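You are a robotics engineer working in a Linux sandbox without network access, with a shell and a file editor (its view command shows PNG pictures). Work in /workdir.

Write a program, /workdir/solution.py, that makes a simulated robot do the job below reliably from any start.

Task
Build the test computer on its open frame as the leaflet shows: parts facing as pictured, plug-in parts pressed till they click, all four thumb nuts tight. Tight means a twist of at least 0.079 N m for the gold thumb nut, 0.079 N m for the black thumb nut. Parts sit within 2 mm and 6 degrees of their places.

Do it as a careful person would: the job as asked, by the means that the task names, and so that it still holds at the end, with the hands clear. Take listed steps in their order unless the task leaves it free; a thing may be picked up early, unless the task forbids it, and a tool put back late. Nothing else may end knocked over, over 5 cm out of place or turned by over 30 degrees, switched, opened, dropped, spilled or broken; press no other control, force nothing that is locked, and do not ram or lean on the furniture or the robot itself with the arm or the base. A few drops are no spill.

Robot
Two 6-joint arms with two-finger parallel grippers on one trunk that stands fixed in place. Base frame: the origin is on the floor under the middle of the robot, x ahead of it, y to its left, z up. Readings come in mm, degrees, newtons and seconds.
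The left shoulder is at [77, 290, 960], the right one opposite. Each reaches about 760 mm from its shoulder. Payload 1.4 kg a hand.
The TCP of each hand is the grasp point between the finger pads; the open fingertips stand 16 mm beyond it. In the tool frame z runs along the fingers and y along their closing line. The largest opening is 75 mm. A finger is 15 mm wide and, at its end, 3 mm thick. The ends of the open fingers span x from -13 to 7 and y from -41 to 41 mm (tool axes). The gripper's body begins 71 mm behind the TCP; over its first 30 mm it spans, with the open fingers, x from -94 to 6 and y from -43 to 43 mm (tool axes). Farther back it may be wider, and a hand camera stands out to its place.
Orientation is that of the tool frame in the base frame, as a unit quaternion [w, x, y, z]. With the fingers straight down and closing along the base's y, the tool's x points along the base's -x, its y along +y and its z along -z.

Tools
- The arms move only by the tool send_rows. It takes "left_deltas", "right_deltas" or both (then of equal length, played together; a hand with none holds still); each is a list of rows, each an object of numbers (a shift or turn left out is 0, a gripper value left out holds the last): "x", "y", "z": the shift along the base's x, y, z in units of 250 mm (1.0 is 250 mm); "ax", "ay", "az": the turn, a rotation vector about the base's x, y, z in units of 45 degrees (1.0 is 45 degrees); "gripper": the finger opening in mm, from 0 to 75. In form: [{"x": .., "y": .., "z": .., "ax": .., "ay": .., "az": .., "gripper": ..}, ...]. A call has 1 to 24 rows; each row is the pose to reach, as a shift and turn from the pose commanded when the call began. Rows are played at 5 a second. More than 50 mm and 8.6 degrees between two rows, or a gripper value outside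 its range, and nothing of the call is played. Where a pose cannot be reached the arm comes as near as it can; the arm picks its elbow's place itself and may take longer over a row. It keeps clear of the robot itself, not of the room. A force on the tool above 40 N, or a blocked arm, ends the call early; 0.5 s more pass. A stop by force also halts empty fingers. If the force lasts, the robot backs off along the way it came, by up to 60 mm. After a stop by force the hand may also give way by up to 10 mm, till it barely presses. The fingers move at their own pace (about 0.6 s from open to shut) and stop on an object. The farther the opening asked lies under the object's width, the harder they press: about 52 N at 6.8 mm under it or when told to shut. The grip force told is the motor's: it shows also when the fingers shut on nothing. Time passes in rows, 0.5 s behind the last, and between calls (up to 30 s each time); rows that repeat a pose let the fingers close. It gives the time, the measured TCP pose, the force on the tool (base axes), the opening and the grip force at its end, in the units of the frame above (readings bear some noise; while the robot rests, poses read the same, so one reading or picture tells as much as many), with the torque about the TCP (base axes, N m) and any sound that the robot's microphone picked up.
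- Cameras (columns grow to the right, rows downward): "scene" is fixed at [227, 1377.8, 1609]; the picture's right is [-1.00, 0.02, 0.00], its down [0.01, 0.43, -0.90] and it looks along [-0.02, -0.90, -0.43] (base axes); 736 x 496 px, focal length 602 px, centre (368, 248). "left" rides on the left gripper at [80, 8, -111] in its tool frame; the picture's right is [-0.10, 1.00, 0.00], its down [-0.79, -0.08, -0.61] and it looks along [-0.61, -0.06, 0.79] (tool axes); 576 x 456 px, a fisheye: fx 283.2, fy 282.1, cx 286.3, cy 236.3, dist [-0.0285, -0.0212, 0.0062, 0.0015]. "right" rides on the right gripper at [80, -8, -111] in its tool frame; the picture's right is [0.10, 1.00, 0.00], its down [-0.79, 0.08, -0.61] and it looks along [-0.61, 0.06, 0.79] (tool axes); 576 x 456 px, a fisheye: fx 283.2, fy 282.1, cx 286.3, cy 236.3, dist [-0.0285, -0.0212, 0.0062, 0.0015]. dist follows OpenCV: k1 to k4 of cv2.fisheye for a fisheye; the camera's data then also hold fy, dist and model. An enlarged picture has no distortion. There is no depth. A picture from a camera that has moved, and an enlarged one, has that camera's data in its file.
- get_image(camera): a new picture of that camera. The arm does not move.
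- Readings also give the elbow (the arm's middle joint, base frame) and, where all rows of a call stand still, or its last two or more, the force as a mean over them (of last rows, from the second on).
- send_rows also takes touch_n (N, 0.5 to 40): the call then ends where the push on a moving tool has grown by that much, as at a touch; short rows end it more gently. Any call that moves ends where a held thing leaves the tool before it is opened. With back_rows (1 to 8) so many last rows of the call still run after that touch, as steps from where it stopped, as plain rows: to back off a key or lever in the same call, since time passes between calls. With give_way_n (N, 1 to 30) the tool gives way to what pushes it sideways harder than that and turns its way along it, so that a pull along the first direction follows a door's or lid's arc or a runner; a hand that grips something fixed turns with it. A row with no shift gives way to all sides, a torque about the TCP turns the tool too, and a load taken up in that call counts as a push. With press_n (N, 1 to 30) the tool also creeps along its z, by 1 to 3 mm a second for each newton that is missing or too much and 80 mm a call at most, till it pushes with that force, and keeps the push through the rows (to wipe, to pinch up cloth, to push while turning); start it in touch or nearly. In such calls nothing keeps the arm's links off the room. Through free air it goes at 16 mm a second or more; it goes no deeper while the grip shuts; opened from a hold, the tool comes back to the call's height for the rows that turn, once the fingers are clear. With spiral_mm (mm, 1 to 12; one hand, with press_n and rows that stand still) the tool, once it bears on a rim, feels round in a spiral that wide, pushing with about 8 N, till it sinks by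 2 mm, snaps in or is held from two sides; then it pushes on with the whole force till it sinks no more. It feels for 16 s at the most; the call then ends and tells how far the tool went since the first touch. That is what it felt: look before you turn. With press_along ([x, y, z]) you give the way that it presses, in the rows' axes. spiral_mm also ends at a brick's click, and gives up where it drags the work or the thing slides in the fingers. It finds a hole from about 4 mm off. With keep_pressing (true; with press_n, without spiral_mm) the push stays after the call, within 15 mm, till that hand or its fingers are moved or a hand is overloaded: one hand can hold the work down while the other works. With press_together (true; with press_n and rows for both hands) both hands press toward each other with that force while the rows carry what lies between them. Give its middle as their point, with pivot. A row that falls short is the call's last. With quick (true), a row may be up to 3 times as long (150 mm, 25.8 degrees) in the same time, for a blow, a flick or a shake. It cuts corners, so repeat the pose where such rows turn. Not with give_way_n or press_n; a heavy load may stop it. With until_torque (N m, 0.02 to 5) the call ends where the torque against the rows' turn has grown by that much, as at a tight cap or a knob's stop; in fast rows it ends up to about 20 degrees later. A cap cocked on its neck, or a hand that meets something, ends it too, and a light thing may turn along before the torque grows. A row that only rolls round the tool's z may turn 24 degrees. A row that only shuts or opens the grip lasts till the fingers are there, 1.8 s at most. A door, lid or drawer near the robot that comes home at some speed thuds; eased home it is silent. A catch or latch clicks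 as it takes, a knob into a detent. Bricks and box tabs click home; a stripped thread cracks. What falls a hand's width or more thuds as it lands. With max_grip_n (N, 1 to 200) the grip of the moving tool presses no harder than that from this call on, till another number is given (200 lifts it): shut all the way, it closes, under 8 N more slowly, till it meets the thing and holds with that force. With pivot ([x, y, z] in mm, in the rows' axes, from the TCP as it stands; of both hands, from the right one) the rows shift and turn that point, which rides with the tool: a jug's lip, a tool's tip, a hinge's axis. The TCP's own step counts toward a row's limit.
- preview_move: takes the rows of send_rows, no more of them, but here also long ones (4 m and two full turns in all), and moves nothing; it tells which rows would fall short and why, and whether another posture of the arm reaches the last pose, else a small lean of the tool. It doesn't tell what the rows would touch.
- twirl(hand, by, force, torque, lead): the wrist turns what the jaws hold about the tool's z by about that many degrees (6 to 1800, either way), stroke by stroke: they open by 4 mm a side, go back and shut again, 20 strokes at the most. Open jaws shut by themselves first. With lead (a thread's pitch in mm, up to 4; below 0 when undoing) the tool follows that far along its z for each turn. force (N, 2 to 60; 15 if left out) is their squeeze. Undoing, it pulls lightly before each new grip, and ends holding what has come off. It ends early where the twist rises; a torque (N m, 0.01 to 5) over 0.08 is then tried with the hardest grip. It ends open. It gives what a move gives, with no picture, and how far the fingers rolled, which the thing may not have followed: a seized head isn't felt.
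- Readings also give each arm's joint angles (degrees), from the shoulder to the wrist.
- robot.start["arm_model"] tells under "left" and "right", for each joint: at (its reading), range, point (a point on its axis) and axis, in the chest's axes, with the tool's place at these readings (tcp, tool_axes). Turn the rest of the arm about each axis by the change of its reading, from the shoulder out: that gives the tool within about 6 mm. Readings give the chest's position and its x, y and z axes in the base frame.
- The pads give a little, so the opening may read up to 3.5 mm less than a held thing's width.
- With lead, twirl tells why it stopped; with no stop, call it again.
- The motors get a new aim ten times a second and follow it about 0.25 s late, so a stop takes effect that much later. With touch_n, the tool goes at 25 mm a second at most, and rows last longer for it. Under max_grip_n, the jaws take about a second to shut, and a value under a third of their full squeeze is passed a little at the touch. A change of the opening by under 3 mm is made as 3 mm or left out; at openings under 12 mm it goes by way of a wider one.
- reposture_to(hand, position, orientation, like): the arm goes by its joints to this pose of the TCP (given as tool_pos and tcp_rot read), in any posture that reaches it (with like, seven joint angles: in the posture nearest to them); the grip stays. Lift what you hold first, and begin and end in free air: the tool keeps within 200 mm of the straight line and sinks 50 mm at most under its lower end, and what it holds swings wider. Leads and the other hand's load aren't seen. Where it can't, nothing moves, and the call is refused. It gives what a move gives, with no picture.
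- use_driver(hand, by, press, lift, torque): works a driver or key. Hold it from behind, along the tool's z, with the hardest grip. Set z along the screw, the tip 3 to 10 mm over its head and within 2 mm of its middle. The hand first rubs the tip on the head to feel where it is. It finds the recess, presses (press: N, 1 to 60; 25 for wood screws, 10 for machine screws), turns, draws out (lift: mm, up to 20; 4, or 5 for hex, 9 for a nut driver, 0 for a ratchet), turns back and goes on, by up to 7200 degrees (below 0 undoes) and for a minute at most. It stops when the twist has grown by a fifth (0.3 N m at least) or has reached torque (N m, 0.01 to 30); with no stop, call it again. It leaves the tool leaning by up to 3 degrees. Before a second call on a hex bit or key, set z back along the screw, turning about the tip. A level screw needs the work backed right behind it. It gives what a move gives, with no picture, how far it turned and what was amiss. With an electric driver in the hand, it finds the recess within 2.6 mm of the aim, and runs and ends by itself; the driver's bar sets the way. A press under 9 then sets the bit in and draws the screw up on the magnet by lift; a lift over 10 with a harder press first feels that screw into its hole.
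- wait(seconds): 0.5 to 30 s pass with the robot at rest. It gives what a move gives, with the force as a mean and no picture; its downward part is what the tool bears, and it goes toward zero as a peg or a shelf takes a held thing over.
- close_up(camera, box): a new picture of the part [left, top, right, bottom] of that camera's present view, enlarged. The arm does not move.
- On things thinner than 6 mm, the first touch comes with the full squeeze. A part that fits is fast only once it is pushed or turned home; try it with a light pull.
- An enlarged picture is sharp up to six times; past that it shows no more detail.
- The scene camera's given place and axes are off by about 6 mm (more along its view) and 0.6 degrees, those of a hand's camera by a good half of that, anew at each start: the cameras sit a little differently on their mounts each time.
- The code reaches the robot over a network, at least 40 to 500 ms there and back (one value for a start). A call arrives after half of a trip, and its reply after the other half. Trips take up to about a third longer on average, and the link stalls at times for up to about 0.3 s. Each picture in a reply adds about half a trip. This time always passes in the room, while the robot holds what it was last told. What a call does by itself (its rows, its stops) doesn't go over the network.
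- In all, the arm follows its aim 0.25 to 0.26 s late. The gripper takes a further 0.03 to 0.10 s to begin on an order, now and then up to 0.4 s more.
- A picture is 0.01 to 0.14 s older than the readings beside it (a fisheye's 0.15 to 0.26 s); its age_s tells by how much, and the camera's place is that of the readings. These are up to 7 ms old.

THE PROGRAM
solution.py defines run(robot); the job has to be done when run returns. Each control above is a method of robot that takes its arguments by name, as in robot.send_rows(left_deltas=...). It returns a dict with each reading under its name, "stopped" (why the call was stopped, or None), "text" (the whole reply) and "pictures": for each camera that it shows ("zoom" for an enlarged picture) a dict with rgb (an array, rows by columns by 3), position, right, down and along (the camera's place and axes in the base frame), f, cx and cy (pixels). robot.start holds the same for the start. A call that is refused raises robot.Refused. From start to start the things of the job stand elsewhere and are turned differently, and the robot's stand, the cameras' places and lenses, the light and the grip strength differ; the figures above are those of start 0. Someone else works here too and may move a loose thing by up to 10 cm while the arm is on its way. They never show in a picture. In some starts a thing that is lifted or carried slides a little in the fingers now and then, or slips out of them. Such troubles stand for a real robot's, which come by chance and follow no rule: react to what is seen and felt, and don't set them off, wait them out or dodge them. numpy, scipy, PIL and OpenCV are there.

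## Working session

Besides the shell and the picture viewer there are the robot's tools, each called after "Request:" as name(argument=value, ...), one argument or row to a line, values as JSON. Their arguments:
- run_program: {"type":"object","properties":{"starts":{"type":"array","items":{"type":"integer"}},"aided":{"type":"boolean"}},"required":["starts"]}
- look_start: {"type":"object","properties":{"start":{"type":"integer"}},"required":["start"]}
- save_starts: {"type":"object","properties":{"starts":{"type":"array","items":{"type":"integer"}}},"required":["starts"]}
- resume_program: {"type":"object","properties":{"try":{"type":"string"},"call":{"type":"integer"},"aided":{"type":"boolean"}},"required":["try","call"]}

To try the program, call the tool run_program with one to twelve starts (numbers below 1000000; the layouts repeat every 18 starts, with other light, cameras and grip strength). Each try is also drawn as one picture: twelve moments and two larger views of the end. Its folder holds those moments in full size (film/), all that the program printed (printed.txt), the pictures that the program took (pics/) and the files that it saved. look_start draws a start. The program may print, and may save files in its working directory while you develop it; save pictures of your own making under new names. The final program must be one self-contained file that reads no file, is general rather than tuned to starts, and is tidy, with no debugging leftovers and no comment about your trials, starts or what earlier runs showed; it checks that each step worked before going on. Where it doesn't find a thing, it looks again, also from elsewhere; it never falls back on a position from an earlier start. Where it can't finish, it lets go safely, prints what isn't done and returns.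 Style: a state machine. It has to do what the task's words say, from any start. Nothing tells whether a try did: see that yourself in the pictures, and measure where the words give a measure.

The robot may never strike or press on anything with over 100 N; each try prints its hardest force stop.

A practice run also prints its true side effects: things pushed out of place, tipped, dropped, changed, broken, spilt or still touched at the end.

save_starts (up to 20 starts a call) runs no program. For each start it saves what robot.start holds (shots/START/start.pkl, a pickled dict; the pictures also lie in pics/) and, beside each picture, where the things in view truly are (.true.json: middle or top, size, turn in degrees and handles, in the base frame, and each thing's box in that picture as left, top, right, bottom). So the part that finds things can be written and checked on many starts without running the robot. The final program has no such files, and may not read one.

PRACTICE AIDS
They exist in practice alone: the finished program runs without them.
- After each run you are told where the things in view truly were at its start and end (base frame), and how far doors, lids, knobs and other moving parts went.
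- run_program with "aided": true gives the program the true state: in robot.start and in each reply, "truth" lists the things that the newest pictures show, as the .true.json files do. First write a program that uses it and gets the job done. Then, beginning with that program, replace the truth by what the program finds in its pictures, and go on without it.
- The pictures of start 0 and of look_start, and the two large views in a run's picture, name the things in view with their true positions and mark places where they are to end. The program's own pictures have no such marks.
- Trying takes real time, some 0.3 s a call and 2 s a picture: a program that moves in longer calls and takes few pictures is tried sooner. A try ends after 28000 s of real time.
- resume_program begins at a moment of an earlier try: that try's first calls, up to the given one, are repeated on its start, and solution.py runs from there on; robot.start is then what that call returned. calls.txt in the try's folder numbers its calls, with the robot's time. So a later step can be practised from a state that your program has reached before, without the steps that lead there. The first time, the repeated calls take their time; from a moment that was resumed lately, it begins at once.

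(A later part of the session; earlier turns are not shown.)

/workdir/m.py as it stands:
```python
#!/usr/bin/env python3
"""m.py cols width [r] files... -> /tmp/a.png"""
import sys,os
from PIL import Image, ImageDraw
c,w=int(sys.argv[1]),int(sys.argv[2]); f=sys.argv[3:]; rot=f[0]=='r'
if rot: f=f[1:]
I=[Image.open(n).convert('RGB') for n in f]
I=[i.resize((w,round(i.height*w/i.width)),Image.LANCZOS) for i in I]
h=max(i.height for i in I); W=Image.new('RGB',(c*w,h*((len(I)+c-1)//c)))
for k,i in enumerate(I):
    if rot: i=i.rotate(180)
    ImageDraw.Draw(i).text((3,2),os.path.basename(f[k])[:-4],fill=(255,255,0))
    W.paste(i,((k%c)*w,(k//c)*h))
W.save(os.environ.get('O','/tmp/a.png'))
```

```bash
cd /workdir && sed -n '140,749p' src/i_skills.py
```

```text
        x, y, _ = arm.chain.base + unit(way) * np.clip(norm(way), 330, 500)
        yaw, pitch = math.degrees(math.atan2(way[1], way[0])) + swing, np.interp(norm(way), (420, 600), (5, 22))
        self.look_from(arm, ((max(x, 330), y * arm.chain.mirror, BENCH_TOP + 195), yaw * arm.chain.mirror, pitch))
        if thing.local is None:
            self.scene.look_back(arm, thing)

    def get_clear(self, arm):
        """Brings a hand up out of whatever it was at, and finds out whether it still holds its load."""
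        if arm.load is not None:
            arm.grip(0)
            if not arm.holds(arm.load.width):
                self.lose(arm)
        if arm.load is None and 3 < arm.opening < 70:
            arm.grip(arm.opening + 5)
        inward = unit((arm.chain.base - arm.tool[:3, 3]) * (1, 1, 0))
        for way in (UP, -arm.tool[:3, 2], unit(UP + inward)) if arm.tool[2, 3] < BENCH_TOP + 185 else ():
            with contextlib.suppress(Trouble):
                return arm.slide(shifted(arm.tool, 45.0 * way), 8.0)

    def lay_down(self, arm):
        """Leaves a held thing on a free place, if it can be, as it lies best."""
        move = self.planner.plan(arm.load, Aside(None))
        if move is None or move.action == "hand_over":
            self.shed(arm)
        else:
            self.put_down(move)

    def shed(self, arm):
        """Lays down a load that may hang any way from the fingers, along an arc that folds it back."""
        radius, base, relief = arm.load.shape.radius, arm.chain.base, self.scene.relief()
        spots = [spot for share in (1.3, 0.8, 0.3) for spot in self.planner.free_spots(relief, share * radius)
                 if 300 < norm((spot - base)[:2]) < 460]
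        if not spots:
            raise Trouble(f"there is no room to lay the {arm.load.name} down")
        way, length = unit((spots[0] - base) * (1, 1, 0)), min(2.0 * radius - 10.0, 120.0)
        start = pose(spots[0] + (TIP + 3.0) * UP - 0.5 * length * way, hand_axes(math.degrees(math.atan2(way[1], way[0])), 0))
        self.make_way(arm)
        self.withdraw(arm, max(BENCH_TOP + 150.0 + length - arm.tool[2, 3], 0.0))
        self.go(arm, raised(start, 140.0 + length))
        for height in np.linspace(length, 0, math.ceil(length / 10) + 1):
            aim = shifted(start, height * UP + math.sqrt(length ** 2 - height ** 2) * way)
            arm.slide(aim)
            if arm.tool[2, 3] > aim[2, 3] + 16.0:
                break
        self.ease(arm)
        arm.grip(arm.load.width + 25.0)
        self.lose(arm)
        self.withdraw(arm, 60.0)

    # ---- taking and leaving

    def pick(self, move, thing):
        if self.take(move, thing):
            move.arm.slide(raised(move.arm.tool, 35.0), 8.0)
            self.check_hold(move.arm)

    def take(self, move, thing):
        """Takes hold of a thing, unless it turns out to lie otherwise than planned. Gives whether it did."""
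        arm, scene = move.arm, self.scene
        self.make_way(arm)
        arm.grip(move.opening)
        self.go(arm, thing.pose @ move.grasp @ backed(STAND_OFF))
        if not self.find_again(arm, thing):
            return False
        grasp = one_grasp(thing.kind, move.grasp, move.width)
        costs, rooms = self.planner.standing_costs(grasp, scene.grounded(thing)[None], scene.relief(thing), steep=0.0)
        if not np.isfinite(costs[0, self.arms.index(arm), 0]):
            return False
        if abs(move.width + 2 * Relief.GAPS[rooms[0, 0]] - move.opening) > 1:
            arm.grip(move.width + 2 * Relief.GAPS[rooms[0, 0]])
        self.close_on(arm, thing, move.grasp, move.width)
        return True

    def headroom(self, thing, grasp):
        """How far to raise a grasp so that the fingers are over the thing."""
        tips = apply(thing.pose @ grasp, (0, 0, TIP))
        return max(apply(thing.pose, thing.shape.corners)[:, 2].max() - tips[2] + 18.0, 35.0)

    def close_on(self, arm, thing, grasp, width):
        """Brings the open fingers round a thing and takes it."""
        before, near = (thing.pose @ grasp @ backed(distance) for distance in (32.0, 12.0))
        arm.follow(arm.line(arm.tool, before) + arm.line(before, near), 12.0)
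        self.pinch(arm, thing, grasp, width, -10.0 * near[:3, 2])
        held = inverse(thing.pose) @ arm.tool
        square = turn(np.degrees(np.cross(held[:3, 1], grasp[:3, 1]))) if thing.kind.repeats <= 4 else np.eye(3)
        held = pose(held[:3, 3] + grasp[:3, 1] * ((grasp[:3, 3] - held[:3, 3]) @ grasp[:3, 1]), square @ held[:3, :3])
        thing.put(inverse(held), variances((1.1, 0.4, 1.0, 1.0, 1.5, 1.0)), arm)
        arm.load, thing.width = thing, width

    def pinch(self, arm, thing, grasp, width, back):
        depth, blocked = min(1.0, 0.06 * np.ptp(thing.shape.corners, axis=0).min() + 0.3), 0
        for attempt in range(7):
            arm.approach(thing.pose @ grasp, back)
            if attempt == 0 and not (self.scene.look_at(arm, thing, STILL, SLIPPED if thing.hand else NUDGED) or self.hidden(arm, thing)):
                raise Trouble(f"the {thing.name} is not between the fingers")
            miss = (inverse(thing.pose @ grasp) @ arm.tool)[:3, 3]
            trace("close_on miss", miss)
            if np.all(np.abs(miss) < np.array([1.5, 1.5, depth]) * (1 + 0.15 * attempt)):
                break
            if miss[2] < -4.5:
                blocked += 1
                if blocked == 3:
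                    raise Trouble(f"the fingers do not get round the {thing.name}")
                above = grasp @ backed(4.0 - miss[2])
                self.settle(arm, lambda: thing.pose @ above, back)
                self.scene.look_at(arm, thing, UNSURE if thing.hand else SETTLED)
        arm.grip(0)
        trace("gripped", arm.opening, width)
        if not arm.holds(width) or arm.opening > width + 2.5:
            arm.grip(width + 12)
            raise Trouble(f"the fingers shut to {arm.opening:.0f} mm on the {thing.name}")

    def check_hold(self, arm):
        thing = arm.load
        if not arm.holds(thing.width):
            raise Trouble(f"the {thing.name} slipped out of the fingers")

    def lose(self, arm):
        self.scene.distrust(arm.load.middle)
        arm.load.forget()
        arm.load = None

    def let_go(self, arm, opening, spread=(1.0, 1.0, 1.0, 1.5, 1.5, 2.0)):
        thing, place = arm.load, arm.load.pose
        arm.grip(opening)
        thing.put(place, variances(spread))
        arm.load = None

    def put_down(self, move):
        arm, thing = move.arm, move.arm.load
        self.make_way(arm)
        self.go(arm, raised(move.place, 22.0) @ inverse(thing.local))
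        self.check_hold(arm)
        self.scene.look_at(arm, thing, SLIDING, SLIPPED)
        arm.approach(raised(move.place, 4.0) @ inverse(thing.local), 10.0 * UP)
        arm.slide(raised(move.place, -2.5) @ inverse(thing.local), 2.5)
        self.ease(arm)
        self.let_go(arm, move.opening)
        thing.local = settled(thing.kind, thing.local, apply(move.place, thing.shape.corners)[:, 2].min())
        arm.slide(raised(arm.tool @ backed(STAND_OFF), 3.0), 8.0)

    def hand_over(self, move, thing):
        giver, taker, scene = thing.hand, move.arm, self.scene
        self.make_way(giver)
        self.go(giver, move.place @ inverse(thing.local))
        self.check_hold(giver)
        scene.look_at(giver, thing, SLIDING, SLIPPED)
        taker.grip(move.opening)
        self.go(taker, thing.pose @ move.grasp @ backed(STAND_OFF))
        if not scene.look_at(taker, thing, UNSURE, SLIPPED):
            raise Trouble(f"the {taker.side} hand does not see the {thing.name} in the other one")
        width = thing.width
        self.close_on(taker, thing, move.grasp, move.width)
        giver.load = None
        taker.slide(taker.tool)
        giver.grip(width + 14)
        giver.slide(giver.tool @ backed(STAND_OFF), 10.0)
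        self.park(giver)
        self.check_hold(taker)

    def draw(self, move):
        """Draws the frame along by one of its studs, taking some of its weight."""
        arm, scene, frame = move.arm, self.scene, self.scene.computer
        self.make_way(arm)
        self.go(arm, raised(frame.pose @ move.grasp, 35.0))
        if not scene.look_at(arm, frame, STANDING, NUDGED):
            frame.forget()
            raise Trouble("the frame is not where it was")
        arm.grip(move.opening)
        arm.slide(raised(frame.pose @ move.grasp, 12.0))
        self.pinch(arm, frame, move.grasp, move.width, 10.0 * UP)
        start, tips = arm.tool, (0, 0, TIP - 4)
        with contextlib.suppress(Trouble):
            arm.haul(arm.line(start, shifted(start, move.shift)), 10.0 * unit(move.shift) + 8.0 * UP, tips)
        trace("drawn", move.shift, apply(arm.tool, tips) - apply(start, tips), gap(start, arm.tool), arm.force, arm.opening)
        arm.push(arm.tool, np.zeros(3), tips)
        shift = (apply(arm.tool, tips) - apply(start, tips)) * (1, 1, 0)
        stud = min(STUDS, key=lambda stud: norm(move.grasp[:2, 3] - stud))
        frame.put(towed(frame, apply(frame.pose, (*stud, 0)), shift)[-1], variances((6, 6, 0.2, 0.1, 0.1, 5)))
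        arm.grip(move.opening)
        self.withdraw(arm, 60.0)
        arm.grip(75)
        if not scene.measure(arm, scene.picture(arm), frame):
            frame.forget()

    def drag(self, move, thing):
        """Slides a thing along under the fingertips."""
        arm, tips = move.arm, np.array([0.0, 0.0, TIP])
        self.make_way(arm)
        arm.grip(move.opening)
        self.go(arm, raised(thing.pose @ move.grasp, 30.0))
        if not self.find_again(arm, thing):
            return
        self.settle(arm, lambda: raised(thing.pose @ move.grasp, 4.0), 10.0 * UP)
        arm.slide(raised(thing.pose @ move.grasp, -1.0), 2.5)
        force = min(4.0 if thing.shape.radius < 20 else 6.0, 0.47 * arm.strength(arm.posture.q, tips))
        arm.push(arm.tool, -force * UP, tips)
        start, end = arm.tool, move.place @ move.grasp
        end[2, 3] = start[2, 3]
        arm.haul(arm.line(start, end), force * (0.45 * unit(move.shift) - UP), tips)
        trace("dragged", move.shift, apply(arm.tool, tips) - apply(start, tips), arm.force)
        arm.push(arm.tool, np.zeros(3), tips)
        self.withdraw(arm, 45.0)
        thing.put(move.place, variances((8, 8, 1.0, 1.5, 1.5, 10)))
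        if not self.scene.look_at(arm, thing, least=0.47):
            thing.forget()

    def shove(self, move, thing):
        """Pushes a thing along from the side with the shut fingertips."""
        arm, tips = move.arm, np.array([0.0, 0.0, TIP])
        self.make_way(arm)
        arm.grip(0)
        self.go(arm, raised(thing.pose @ move.grasp, self.headroom(thing, move.grasp)))
        if not self.find_again(arm, thing):
            return
        start = thing.pose @ move.grasp
        self.settle(arm, lambda: raised(start, 12.0), 10.0 * UP)
        arm.slide(start, 4.0)
        arm.haul(arm.line(start, shifted(start, move.shift)), 1.2 * unit(move.shift), tips)
        trace("shoved", move.shift, apply(arm.tool, tips) - apply(start, tips), arm.force)
        arm.slide(shifted(arm.tool, -3.0 * unit(move.shift)), 3.0)
        self.withdraw(arm, self.headroom(thing, move.grasp) + 10.0)
        arm.grip(75)
        thing.put(move.place, variances((8, 8, 2.0, 3.0, 3.0, 10)))
        if not self.scene.look_at(arm, thing, least=0.5):
            thing.forget()

    def tip_up(self, move, thing):
        """Pushes the flat fan against a tray's edge and rolls it up on end over that edge."""
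        arm, wall, tips = move.arm, move.place, np.array([0.0, 0.0, TIP])
        tools, forces = tipping_path(move.grasp)
        self.make_way(arm)
        arm.grip(move.opening)
        self.go(arm, raised(wall @ shifted(tools[0], (-22, 0, 0)), 40.0))
        if not self.find_again(arm, thing):
            return
        outermost = apply(inverse(wall) @ thing.pose, thing.shape.corners)[:, 0].min()
        arm.approach(wall @ shifted(tools[0], (outermost + 76.0, 0, 0)), 25.0 * UP)
        tools, forces = wall @ tools, forces @ wall[:3, :3].T
        arm.haul(arm.line(arm.tool, tools[0]), 0.5 * forces[0], tips)
        arm.push(tools[0], forces[0], tips)
        trace("against", (inverse(tools[0]) @ arm.tool)[:3, 3], arm.force)
        arm.haul([arm.calibration.exact(tool) for tool in tools], forces, tips)
        trace("tipped", (inverse(tools[-1]) @ arm.tool)[:3, 3], arm.force)
        arm.push(arm.tool, np.zeros(3), tips)
        self.withdraw(arm, 45.0)
        arm.grip(75)
        thing.put(wall @ pose((8.5, 0, 40), rz(0 if thing.pose[2, 0] > 0 else 180)), variances((3, 5, 2, 3, 5, 4), wall[:3, :3]))
        if not self.scene.look_at(arm, thing, least=0.47):
            thing.forget()

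    def find_again(self, arm, thing):
        """Whether a thing on the bench still lies much as it did, as far as the camera can tell."""
        before, wobbly = thing.pose, self.scene.is_loose(thing) and (thing.shape.radius > 25 or thing.last is not None)
        if not (self.scene.look_at(arm, thing, SETTLED, NUDGED + TOPPLED * wobbly, 0.38) or self.hidden(arm, thing)):
            thing.forget()
            return False
        return gap(before, thing.pose)[0] < 15 and not (thing.shape.radius < 20 and self.scene.reconsider(arm, thing))

    def hidden(self, arm, thing):
        arm.lens.eye = arm.eye
        return self.scene.exposure(arm.lens, thing) < 0.35

    def ease(self, arm):
        arm.push(arm.tool, -2.0 * UP, apply(arm.load.local, arm.load.shape.middle), 3)

    def withdraw(self, arm, height=40.0):
        arm.slide(raised(arm.tool, height), 8.0)

    # ---- fitting

    def place(self, seat):
        return self.scene.computer.pose @ seat.local

    def miss(self, thing, seat):
        """The largest sideways error at the lower corners of a part, and their least and greatest height."""
        feet = thing.shape.feet.mean(0, keepdims=True) if thing.kind.repeats > 4 else thing.shape.feet
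        errors = apply(inverse(self.place(seat)) @ thing.pose, feet) - feet
        return errors[np.hypot(errors[:, 0], errors[:, 1]).argmax(), :2], np.array([errors[:, 2].min(), errors[:, 2].max()])

    def sight_in(self, arm, thing, seat):
        """Measures a part and the computer in one picture, and again from the side if the other hand is watching."""
        scene, found, seen = self.scene, False, False
        for k, eye in enumerate([arm, self.other(arm)][:1 + self.other(arm).watching] + [arm]):
            if eye is arm and k and found and seen:
                break
            points = apply(thing.pose, thing.shape.corners)
            points = np.vstack([points[points[:, 2] < points[:, 2].min() + 70], self.place(seat)[:3, 3]])
            wide = eye is arm and (thing.shape.radius > 100 or k and not found)
            view = scene.picture(eye) if wide else scene.zoom(eye, points, 22.0 + 12.0 * (eye is arm and k > 0))
            found |= scene.measure(eye, view, scene.computer, STANDING, NUDGED)
< truncated lines 292-322 >
...m.posture.q)
            if heights.min() > seat.rim + 14.0:
                raise Trouble(f"the {thing.name} is caught on its way down")
            if norm(across) < 1.0 + 0.2 * attempt:
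                return

    def lower(self, arm, thing, seat, height):
        """Aims a held part at a height over its place."""
        arm.slide(raised(self.place(seat), height) @ inverse(thing.local), 2.5)
        trace("lower", *self.miss(thing, seat), arm.force, arm.heard)

    def bear_down(self, arm, thing, seat, force):
        """Presses a held part straight down where it stands."""
        arm.push(arm.tool, -force * UP, apply(thing.local, (0, 0, thing.shape.low[2])))
        trace("bear", force, *self.miss(thing, seat), arm.force, arm.heard)

    def inside(self, thing, seat):
        across, heights = self.miss(thing, seat)
        if seat.rim < 3.0:
            return norm(across) < 1.2 and heights.max() < seat.rim + 0.3
        return norm(across) < 2.2 and heights.max() < seat.rim - min(2.0, 0.35 * seat.rim)

    def carry_to(self, arm, thing, seat):
        """Brings a held part over its socket and looks at both. One that has landed on a neighbour is moved off it."""
        def over():
            return self.place(seat) @ pose((-seat.lee, 0, seat.rim + 16.0)) @ inverse(thing.local)

        self.make_way(arm)
        self.go(arm, over())
        self.check_hold(arm)
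        if thing.width < 18 and thing.shape.radius > 25:
            self.call_witness(thing)
        self.watch(arm, thing, seat)
        if self.miss(thing, seat)[1].min() > seat.rim + 32.0:
            self.withdraw(arm, 10.0)
            arm.slide(raised(over(), (arm.tool - over())[2, 3]), 4.0)
            arm.slide(over(), 6.0)
            self.watch(arm, thing, seat)

    def feel_in(self, arm, thing, seat, radius):
        """Lowers a held part into its socket, feeling round for it if it lands on the rim."""
        self.hover(arm, thing, seat)
        self.lower(arm, thing, seat, seat.rim - 3.0)
        if not self.inside(thing, seat):
            self.bear_down(arm, thing, seat, 4.0)
        if not self.inside(thing, seat):
            foot = apply(thing.local, (0, 0, thing.shape.low[2]))
            arm.stir(raised(self.place(seat), seat.rim - 1.0) @ inverse(thing.local), radius, 4.0, foot)
            trace("stir", *self.miss(thing, seat), arm.force, arm.heard)

    def look_in_touch(self, arm, thing, seat):
        self.call_witness(thing)
        arm.calibration.wander(20.0)
        self.watch(arm, thing, seat)
        arm.calibration.wander(20.0)
        trace("in touch", *self.miss(thing, seat))

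    def insert(self, arm, thing, seat, radius):
        """One try at setting a held part into its socket and pressing it home. Gives whether it is in."""
        self.feel_in(arm, thing, seat, radius)
        if not self.inside(thing, seat) and not arm.clicked:
            self.look_in_touch(arm, thing, seat)
        across, heights = self.miss(thing, seat)
        if self.inside(thing, seat):
            self.lower(arm, thing, seat, seat.early - 1.5)
        elif not (seat.plugged and norm(across) < 1.3 and heights.max() < seat.rim - 0.5):
            return arm.clicked
        self.press_home(arm, thing, seat)
        if heights.max() > seat.rim - 2.5 and seat.plugged and not (arm.clicked or seat.early):
            self.look_in_touch(arm, thing, seat)
            return self.inside(thing, seat)
        return True

    def press_home(self, arm, thing, seat):
        """Presses a held part ever harder, until it clicks or the arm has no more to give."""
        seat.hardest = arm.strength(arm.posture.q, thing.local[:3, 3])
        with contextlib.suppress(Trouble):
            for force in np.unique(np.minimum(seat.forces, seat.hardest)):
                if not arm.clicked:
                    self.bear_down(arm, thing, seat, force)
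            self.ease(arm)

    def fit(self, move, seat):
        """Sets a held part into its place, presses it till it clicks if it is to, and lets go of it."""
        arm, thing = move.arm, move.arm.load
        self.carry_to(arm, thing, seat)
        arm.clicked = False
        if not any(self.insert(arm, thing, seat, radius) for radius in (1.5, 2.0, 2.0, 2.5, 3.0)):
            raise Trouble(f"the {thing.name} does not go into its place")
        self.leave(move, seat)

    def refit(self, move, thing, seat):
        """Takes a new hold of a part that stands high in its socket, and presses it again."""
        if self.take(move, thing):
            move.arm.clicked = False
            self.lower(move.arm, thing, seat, -1.5)
            self.press_home(move.arm, thing, seat)
            self.leave(move, seat)

    def leave(self, move, seat):
        arm, thing = move.arm, move.arm.load
        self.let_go(arm, move.opening)
        self.retire(arm, thing, seat, self.headroom(thing, inverse(thing.pose) @ arm.tool))

    def retire(self, arm, thing, seat, height):
        """Draws a hand back from a part, which is fast if it has clicked and not popped out again."""
        seat.fast = seat.plugged and arm.clicked
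        self.expect(thing, seat)
        self.withdraw(arm, height)
        seat.fast &= arm.clicked

    def expect(self, thing, seat):
        """Takes a part that has been let go of to stand in its socket, where one with a narrow foot may lean."""
        height, feet = 0.3 * seat.rim * (seat.plugged and not seat.fast), thing.shape.feet
        leaning = np.clip(140.0 / np.ptp(feet, axis=0)[1::-1], 1.0, 1.0 if seat.fast else 4.0)
        about_foot = lever(shifted(self.place(seat), self.place(seat)[:3, :3] @ feet.mean(0)), apply(self.place(seat), thing.shape.middle))
        doubt = about_foot @ variances((0.4, 0.4, 1.0 + 0.5 * height, *leaning, 0.7)) @ about_foot.T
        thing.put_on(self.scene.computer, raised(seat.local, height), doubt)

    def press(self, thing, seat):
        """Sets a part that stands in its socket upright under the fingertips, and presses it until it clicks."""
        arm, touch, opening = self.planner.prod(thing, seat.presses)
        self.make_way(arm)
        self.go(arm, raised(thing.pose @ touch, 25.0))
        self.sight_in(arm, thing, seat)
        arm.grip(opening)
        upright, tips = self.place(seat) @ touch, apply(inverse(touch), thing.kind.crown)
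        leaning = shifted(upright, apply(thing.pose - self.place(seat), thing.kind.crown))
        way = -unit(self.place(seat)[:3, :3] @ thing.kind.crown)
        self.settle(arm, lambda: raised(leaning, 3.0), 8.0 * UP)
        arm.clicked = False
        arm.slide(raised(leaning, -1.0), 2.5)
        with contextlib.suppress(Trouble):
            arm.push(arm.tool, -5.0 * UP, tips)
            arm.haul(arm.line(arm.tool, raised(upright, (arm.tool - upright)[2, 3])), 5.0 * way, tips)
        self.force_home(arm, upright, tips, way, self.place(seat)[:3, np.ptp(thing.shape.feet, axis=0)[:2].argmin()], seat.presses)
        arm.push(arm.tool, np.zeros(3), tips, 3)
        self.retire(arm, thing, seat, 25.0)
        return arm

    def force_home(self, arm, upright, tips, way, across, attempt):
        """Pushes with the fingertips until there is a click: ever harder, then swinging across the socket, in late attempts briskly."""
        def push(force, rows=5):
            if not arm.clicked:
                arm.push(raised(upright, (arm.tool - upright)[2, 3]), force, tips, rows)
                trace("press", force, (arm.tool - upright)[:3, 3], turn_of(arm.tool @ inverse(upright)), arm.force, arm.heard)

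        limit = arm.strength(arm.posture.q, tips)
        if limit > 20.0:
            with contextlib.suppress(Trouble):
                for force in np.unique(np.minimum((14, 21, 27, 31, 35), limit)):
                    push(force * way)
                for share in (0.07, -0.07, 0.14, -0.14) if limit > 27.0 else ():
                    push(min(limit, 34.0) * (way + share * across), 6)
        if limit < 34.0 or attempt > 0:
            with contextlib.suppress(Trouble):
                push(min(0.75 * limit, 24.0) * way)
                if not arm.clicked:
                    arm.lean_on(way, 4.0 * across, tips)
        if attempt > 1:
            with contextlib.suppress(Trouble):
                push(min(0.6 * limit, 18.0) * way)
                push(min(2.2 * limit, 46.0) * (way + 0.06 * (attempt % 3 - 1) * across), 2)

    def settle(self, arm, target, back):
        """Comes to a pose again and again until the hand is close to it."""
        for attempt in range(4):
            arm.approach(target(), back)
            if norm((arm.tool - target())[:2, 3]) < 1.2 + 0.3 * attempt:
                return

    # ---- thumb nuts

    def orbit(self, arm, tool, middle, relief, elbow):
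        """How far a hand can go round a vertical axis from a pose: clockwise (below zero) and the other way."""
        angles = np.arange(-240, 241, 10)
        tools = np.array([turned_about(tool, middle, rz(angle)) for angle in angles])
        q = arm.calibration.roughly(tools)
        free = (leeway(q) > 3) & np.isfinite(self.planner.reach_costs(arm, tools, relief)) & (q[:, 2] > elbow)
        free &= (relief.room(tools, np.full(len(tools), 15.0)) >= 0) & (np.abs(q[:, 5] - q[24, 5]) < np.abs(angles) + 60)
        return angles[(angles <= 0) & ~free].max(initial=-250) + 10, angles[(angles >= 0) & ~free].min(initial=250) - 10

    def start_nut(self, arm, thing, seat):
        """Gets a held nut onto its stud and turns it until it holds against a light pull."""
        for radius in (1.5, 2.0, 2.0, 2.5, 3.0):
            self.feel_in(arm, thing, seat, radius)
            start, middle = arm.tool, thing.pose[:3, 3]
            angle = np.clip(self.orbit(arm, raised(start, 6.0), middle, self.scene.relief(), 25)[0], -120, -40)
            arm.spin(start, angle, 7.0, -4.0 * UP, middle)
            low = self.miss(thing, seat)[1].max()
            arm.push(arm.tool, 6.5 * UP, np.zeros(3))
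            high = self.miss(thing, seat)[1].max()
            trace("start nut", angle, low, high, arm.force, arm.opening)
            self.check_hold(arm)
            if high < low + 4.5:
                return
            self.withdraw(arm, 12.0)
            arm.spin(arm.tool, -angle, 12.0)
        raise Trouble(f"the {thing.name} does not catch its thread")

    def strokes(self, arm, thing, seat):
        """The worth of the handiest stroke round a nut's place, the hand's pose at its end and its angle."""
        middle, relief, options = self.place(seat)[:3, 3], self.scene.relief(thing), []
        way = middle - arm.chain.base
        for pitch, swing in itertools.product((0, 10, 20, 30, 40), (0, 45, -45)):
            axes = hand_axes(math.degrees(math.atan2(way[1], way[0])) + swing, pitch)
            tool = pose(middle + UP * (seat.early + 3.0 + 0.4 * (pitch > 0)) - axes @ (0.1 * pitch, 0.0, TIP - 3.0), axes)
            first, last = self.orbit(arm, tool, middle, relief, 38)
            options.append((last - first - 1.5 * pitch - 200 * (last - first < 40), turned_about(tool, middle, rz(first)), last - first))
        return max(options, key=lambda option: option[0])

    def fasten(self, move, seat):
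        """Starts a held nut on its stud and lets go of it."""
        arm, thing = move.arm, move.arm.load
        self.carry_to(arm, thing, seat)
        seat.snug, seat.turned = False, 0.0
        self.start_nut(arm, thing, seat)
        self.ease(arm)
        self.let_go(arm, 21.0)
        self.withdraw(arm, 18.0)

    def tighten(self, thing, seat):
        """Turns a started nut stroke by stroke until the wrist feels it tight, and once more in a short stroke."""
        def worth(option):
            return option[1] + 90 * (gap(option[0].tool, thing.pose)[0] < 60)

        thing.put_on(self.scene.computer, raised(seat.local, 3.0), variances((0.3, 0.3, 2.0, 0.5, 0.5, 1.0)))
        arm, _, end, angle = max(((arm, *self.strokes(arm, thing, seat)) for arm in self.arms), key=worth)
        trace("strokes", arm.side, end[2, 2], angle)
        if angle < 30:
            raise Trouble(f"no hand can go round the {thing.name}")
        end = self.stand_round(arm, thing, seat, end)
        middle = self.place(seat)[:3, 3]
        for _ in range(math.ceil(3400 / angle)):
            stroke, snug = min(angle, 70) if seat.snug else angle, seat.snug
            arm.spin(end, stroke, 22.0, middle=middle, opening=21.0)
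            seat.turned, held = seat.turned + stroke, False
            with contextlib.suppress(Trouble):
                arm.spin(turned_about(end, middle, rz(stroke)), -stroke, 18.0, middle=middle, opening=0.0)
                held = arm.holds(thing.width)
            lag, torque = arm.chain.mirror * (arm.posture.q[5] - arm.aim[5]), -arm.moment @ arm.tool[:3, 2]
            trace("stroke", held, seat.turned, lag, torque, arm.opening, (arm.tool - end)[:3, 3], arm.heard)
            seat.snug = lag > 1.15 or lag > 0.8 and torque > 0.1 if held else seat.turned > 1700
            if snug and seat.snug:
                seat.fast = True
                arm.grip(21.0)
                self.expect(thing, seat)
                self.withdraw(arm, 25.0)
                return arm
            if not held:
                arm.grip(21.0)
                raise Trouble(f"the fingers have slipped off the {thing.name}")
        raise Trouble(f"the {thing.name} does not get tight")

    def stand_round(self, arm, thing, seat, tool):
        """Brings the open fingers round a nut on its stud."""
        local = inverse(self.place(seat)) @ tool
        if gap(arm.tool, thing.pose)[0] < 60 and not seat.turned:
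            arm.follow([arm.calibration.exact(raised(tool, 18.0))])
        else:
            self.make_way(arm)
            self.go(arm, raised(tool, 30.0))
            if not self.sight_in(arm, thing, seat):
                seat.snug = False
                thing.forget()
                raise Trouble(f"the {thing.name} has left its stud")
        tool = self.place(seat) @ local
        if abs(arm.opening - 21.0) > 3:
            arm.grip(21.0)
        arm.approach(raised(tool, 9.0), 9.0 * UP)
        arm.slide(tool, 3.0)
        return tool

    def inspect(self, arm, thing, seat):
        """Looks at a part that has been let go of. Gives its sideways error and its least and greatest height over its place."""
        arm.grip(75)
        if not self.sight_in(arm, thing, seat):
            return np.inf, np.inf, np.inf
        across, heights = self.miss(thing, seat)
        trace("inspect", across, heights.min(), heights.max())
        return norm(across), *heights

    def join(self, thing, seat):
        """Makes a fitted part one with the computer."""
        computer = self.scene.computer
        computer.shape = joined([(computer.shape, pose()), (thing.shape, seat.local)])
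        computer.kind = Kind(computer.shape, GREEN, 0.0, rests=[pose()])
        self.scene.things.remove(thing)
        thing.local = None
```

```bash
cd /workdir && cd runs/054_start19 && ls | grep -E "^m(09[5-9]|10[0-7]|11[6-9]|12[01])" ; cd ../.. && ./m.py 3 420 runs/054_start19/m097.jpg runs/054_start19/m101.jpg runs/054_start19/m105.jpg runs/054_start19/m116.jpg runs/054_start19/m117.jpg runs/054_start19/m121.jpg
```

```text
m095.jpg
m096.jpg
m097.jpg
m098.jpg
m099.jpg
m100.jpg
m101.jpg
m102.jpg
m103.jpg
m104.jpg
m105.jpg
m106.jpg
m107.jpg
m116.jpg
m117.jpg
m118.jpg
m119.jpg
m120.jpg
m121.jpg
```

View /tmp/a.png

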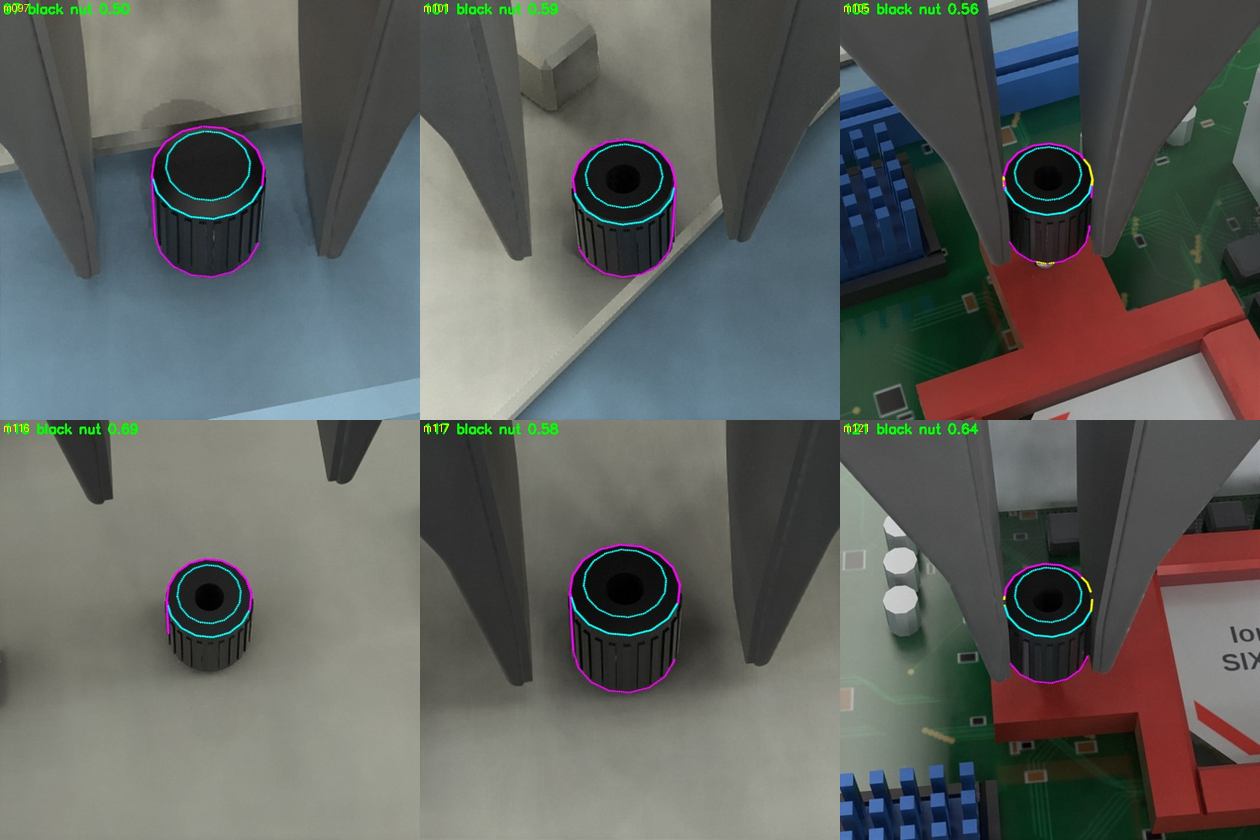

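```bash
cd /workdir && cat src/d_parts.py && grep -n "def nut" -A12 src/d_models.py
```

```text
# --------------------------------------------------------------------- kinds

class Pinch:
    """Two opposite faces for the fingers: their middle, the direction across them and their measures."""

    def __init__(self, middle, across, width, length, height, bites=(7.0, 13.0, 22.0), up=UP):
        self.middle, self.across, self.width = np.array(middle, float), np.array(across, float), width
        self.face = np.array([np.cross(up, across), up], float)
        self.size, self.bites = np.array([length, height], float), bites


class Mark:
    """A telling colour of a shape, where it is and about how much of it shows."""

    def __init__(self, shape, colour):
        marked = [solid for solid in shape.solids if np.abs(solid.colour - colour).max() < 25]
        areas = np.array([ConvexHull(solid.corners).area for solid in marked])
        self.colour, self.patch = colour, min(areas.sum() / 4, 1.5 * shape.radius ** 2)
        self.at = marked[areas.argmax()].corners.mean(0) if areas.max() > 0.4 * areas.sum() else shape.middle


class Kind:
    """A sort of thing: its shape, telling colours, weight in newtons, how often it repeats round z and where to press it."""

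    def __init__(self, shape, colours, weight, pinches=(), repeats=1, centre=None, rests=None, crown=(0, 0)):
        self.shape, self.weight, self.pinches, self.repeats = shape, weight, pinches, repeats
        self.marks = [Mark(shape, colour) for colour in np.reshape(colours, (-1, 3)).astype(float)]
        self.centre = shape.middle if centre is None else np.array(centre, float)
        self.rests = rests or self.find_rests()
        above = np.array([(*crown, 150.0)]) + [(x, y, 0) for x in (-3, 0, 3) for y in (-3, 0, 3)]
        self.crown = np.array([*crown, 150 - min(150, *(shape.cast(point, -UP[None])[0][0] for point in above))])

    def skin(self):
        """Points on its outside, for checking that it is carried clear."""
        hull = ConvexHull(self.shape.corners)
        sides = self.shape.corners[np.vstack([hull.simplices[:, :2], hull.simplices[:, 1:], hull.simplices[:, ::2]])]
        points = np.vstack([self.shape.corners[hull.vertices], points_along(sides, 6.0)[0]])
        return points[spaced(points, range(len(points)), 9.0, 400)]

    def stands(self):
        """The poses in which it may be left. A small thing may also be left leaning, to fall onto its foot."""
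        turns = [pose(axes=rz(angle)) for angle in range(0, 360, 360 // min(self.repeats, 4))]
        stands = [rest @ each for rest in self.rests for each in ([pose()] if rest[2, 2] > 0.99 else turns) if rest[2, 2] > -0.9]
        leaning = [pose(axes=turn(21.0 * rz(angle)[:, 0])) for angle in range(0, 360, 90) if self.shape.radius < 20]
        return stands, [raised(frame, -apply(frame, self.shape.corners)[:, 2].min()) for frame in leaning]

    def find_rests(self):
        """The poses in which it lies firmly on a level top, upright ones first."""
        hull = ConvexHull(self.shape.corners)
        rests, seen = [], []
        for plane in sorted(hull.equations, key=lambda plane: plane[2]):
            down = plane[:3]
            key = np.r_[down[2], math.hypot(*down[:2]) * np.exp(1j * self.repeats * math.atan2(down[1], down[0]))]
            if any(np.abs(key - other).max() < 0.1 for other in seen):
                continue
            hinge = np.cross(down, -UP) if abs(down[2]) < 0.9999 else np.array([1.0, 0.0, 0.0])
            rest = pose(axes=turn(unit(hinge) * math.degrees(math.acos(np.clip(-down[2], -1, 1)))))
            centre, corners = apply(rest, self.centre), apply(rest, self.shape.corners)
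            floor = corners[:, 2].min()
            foot = cv2.convexHull(corners[corners[:, 2] < floor + 0.1, :2].astype(np.float32))
            if cv2.pointPolygonTest(foot, tuple(centre[:2]), True) > 0.09 * (centre[2] - floor):
                seen.append(key)
                rests.append(shifted(rest, (-centre[0], -centre[1], -floor)))
        return rests


ALONG_X, ALONG_Y = (1, 0, 0), (0, 1, 0)


def square_pinches(width, zs):
    return [Pinch((0, 0, sum(zs) / 2), across, width, width, zs[1] - zs[0]) for across in (ALONG_X, ALONG_Y)]


def nut_kind(colour):
    pinches = [Pinch((0, 0, 6.8), rz(angle)[:, 0], 13.5, 13.5, 13.5, (7.0, 10.0)) for angle in range(0, 180, 15)]
    return Kind(nut_model(colour), colour, 0.1, pinches, 16)


def catalogue():
    spacers = [Pinch((x, y, PLATE_TOP + 5), rz(angle)[:, 0], 8.5, 9, 10, (7.5,)) for x, y in STUDS for angle in (0, 60, 120)]
    cooler = [Pinch((0, 0, 70.6), ALONG_X, 35.8, 79.8, 70.3), *square_pinches(37, (0, 13)),
              *(Pinch((0, y, 70.6), UP, 70.3, 50, 35.8, (9.0, 13.0), ALONG_X) for y in (-6, 0, 6)),
              *(Pinch((x, side * 41.8, 39), ALONG_Y, 3, 26, 14, (10.0, 12.0)) for x in (-28, -30, -32) for side in (1, -1))]
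    card = [Pinch((-11, 7.5, 41), ALONG_Y, 16.7, 109, 50), Pinch((-11, 8.3, 41.1), UP, 49.8, 50, 15, (11.0,), ALONG_Y),
            Pinch((0, 0, 34), UP, 68, 50, 3.4, (6.2,), ALONG_Y)]
    processor = [*(Pinch((0, 0, 2.3), across, 40, 26, 4.7, (4.0,)) for across in (ALONG_X, ALONG_Y)),
                 Pinch((0, 0, 2.35), UP, 4.7, 37, 37, (11.0,), ALONG_X)]
    contact_frame = [Pinch((0, 0, 3.5), ALONG_X, 54, 50, 7, (6.0, 8.0)),
                     *(Pinch((0, side * 45, 3.5), ALONG_X, 18, 12, 7, (6.0, 8.0)) for side in (1, -1)),
                     *(Pinch((side * 23, 0, 3.5), UP, 7, 50, 8, (9.0,), ALONG_X) for side in (1, -1))]
    return {
        "frame": Kind(frame_model(), (60, 61, 61), 24.0, spacers),
        "mainboard": Kind(board_model(), GREEN, 3.4, [Pinch((-53.5, 0, 3.5), ALONG_X, 27.3, 50, 7, (6.0,))], centre=(15, 0, 5)),
        "gold nut": nut_kind(GOLD),
        "black nut": nut_kind(BLACK),
        "processor": Kind(processor_model(), (SILVER, GREEN, SCARLET), 0.3, processor),
        "contact frame": Kind(contact_frame_model(), RED, 0.3, contact_frame, 2),
        "heat sink": Kind(heat_sink_model(), (34, 57, 96), 0.1, square_pinches(20, (0, 17.9)), 4, (0, 0, 7)),
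        "power module": Kind(power_model(), ((175, 148, 50), GREY), 0.3, [Pinch((-8, 0.2, 24), ALONG_Y, 8.1, 30, 25),
                                                                          Pinch((0, 0, 5.5), ALONG_X, 50, 8, 11, (6.5,))]),
        "memory": Kind(memory_model(), (94, 72, 140), 0.3, [Pinch((0, 0, 20), ALONG_X, 7, 129, 24),
                                                            Pinch((0, 0, 16.4), UP, 32.8, 50, 6.8, (5.8,), ALONG_X)]),
        "cooler": Kind(cooler_model(), (COPPER, BLACK), 2.5, cooler, centre=(-3, 0, 52)),
        "fan": Kind(fan_model(), (46, 48, 48), 0.8, [Pinch((0, 0, 0), ALONG_X, 25, 80, 80)],
                    rests=[pose((0, 0, 40)), *(pose((0, 0, 12.5), ry(angle)) for angle in (90, -90))]),
        "button": Kind(button_model(), BLACK, 0.1, square_pinches(16, (0.8, 17.1)), 4),
        "drive": Kind(drive_model(), (70, 126, 130), 0.6, [Pinch((0, 0, 50), ALONG_Y, 7, 70, 100),
                                                           Pinch((0, 0, 40), ALONG_X, 70, 7, 50, (6.0,))]),
        "card": Kind(card_model(), ((128, 60, 62), BLACK), 1.5, card, crown=(0, 9.5)),
    }
107:def nut_model(colour):
108-    return Shape([rod(0, 0, 13.55, (0, 13.55), colour), rod(0, 0, (13.55, 10.1), (13.55, 14.85), colour),
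109-                  rod(0, 0, 4.5, (-0.02, 1), PITCH, sides=10)])
110-
111-
112-def heat_sink_model():
113-    pins = [box(span(4.5 * i, 2.1), span(4.5 * j, 2.1), (4.8, 17.9), (42, 70, 115))
114-            for i in range(-2, 3) for j in range(-2, 3)]
115-    shadow = box((-9.6, 9.6), (-9.6, 9.6), (4.6, 4.85), (26, 44, 76), sharp=False)
116-    return Shape([box((-10, 10), (-10, 10), (0, 4.8), (42, 70, 118)), shadow, *pins])
117-
118-
119-def button_model():
```

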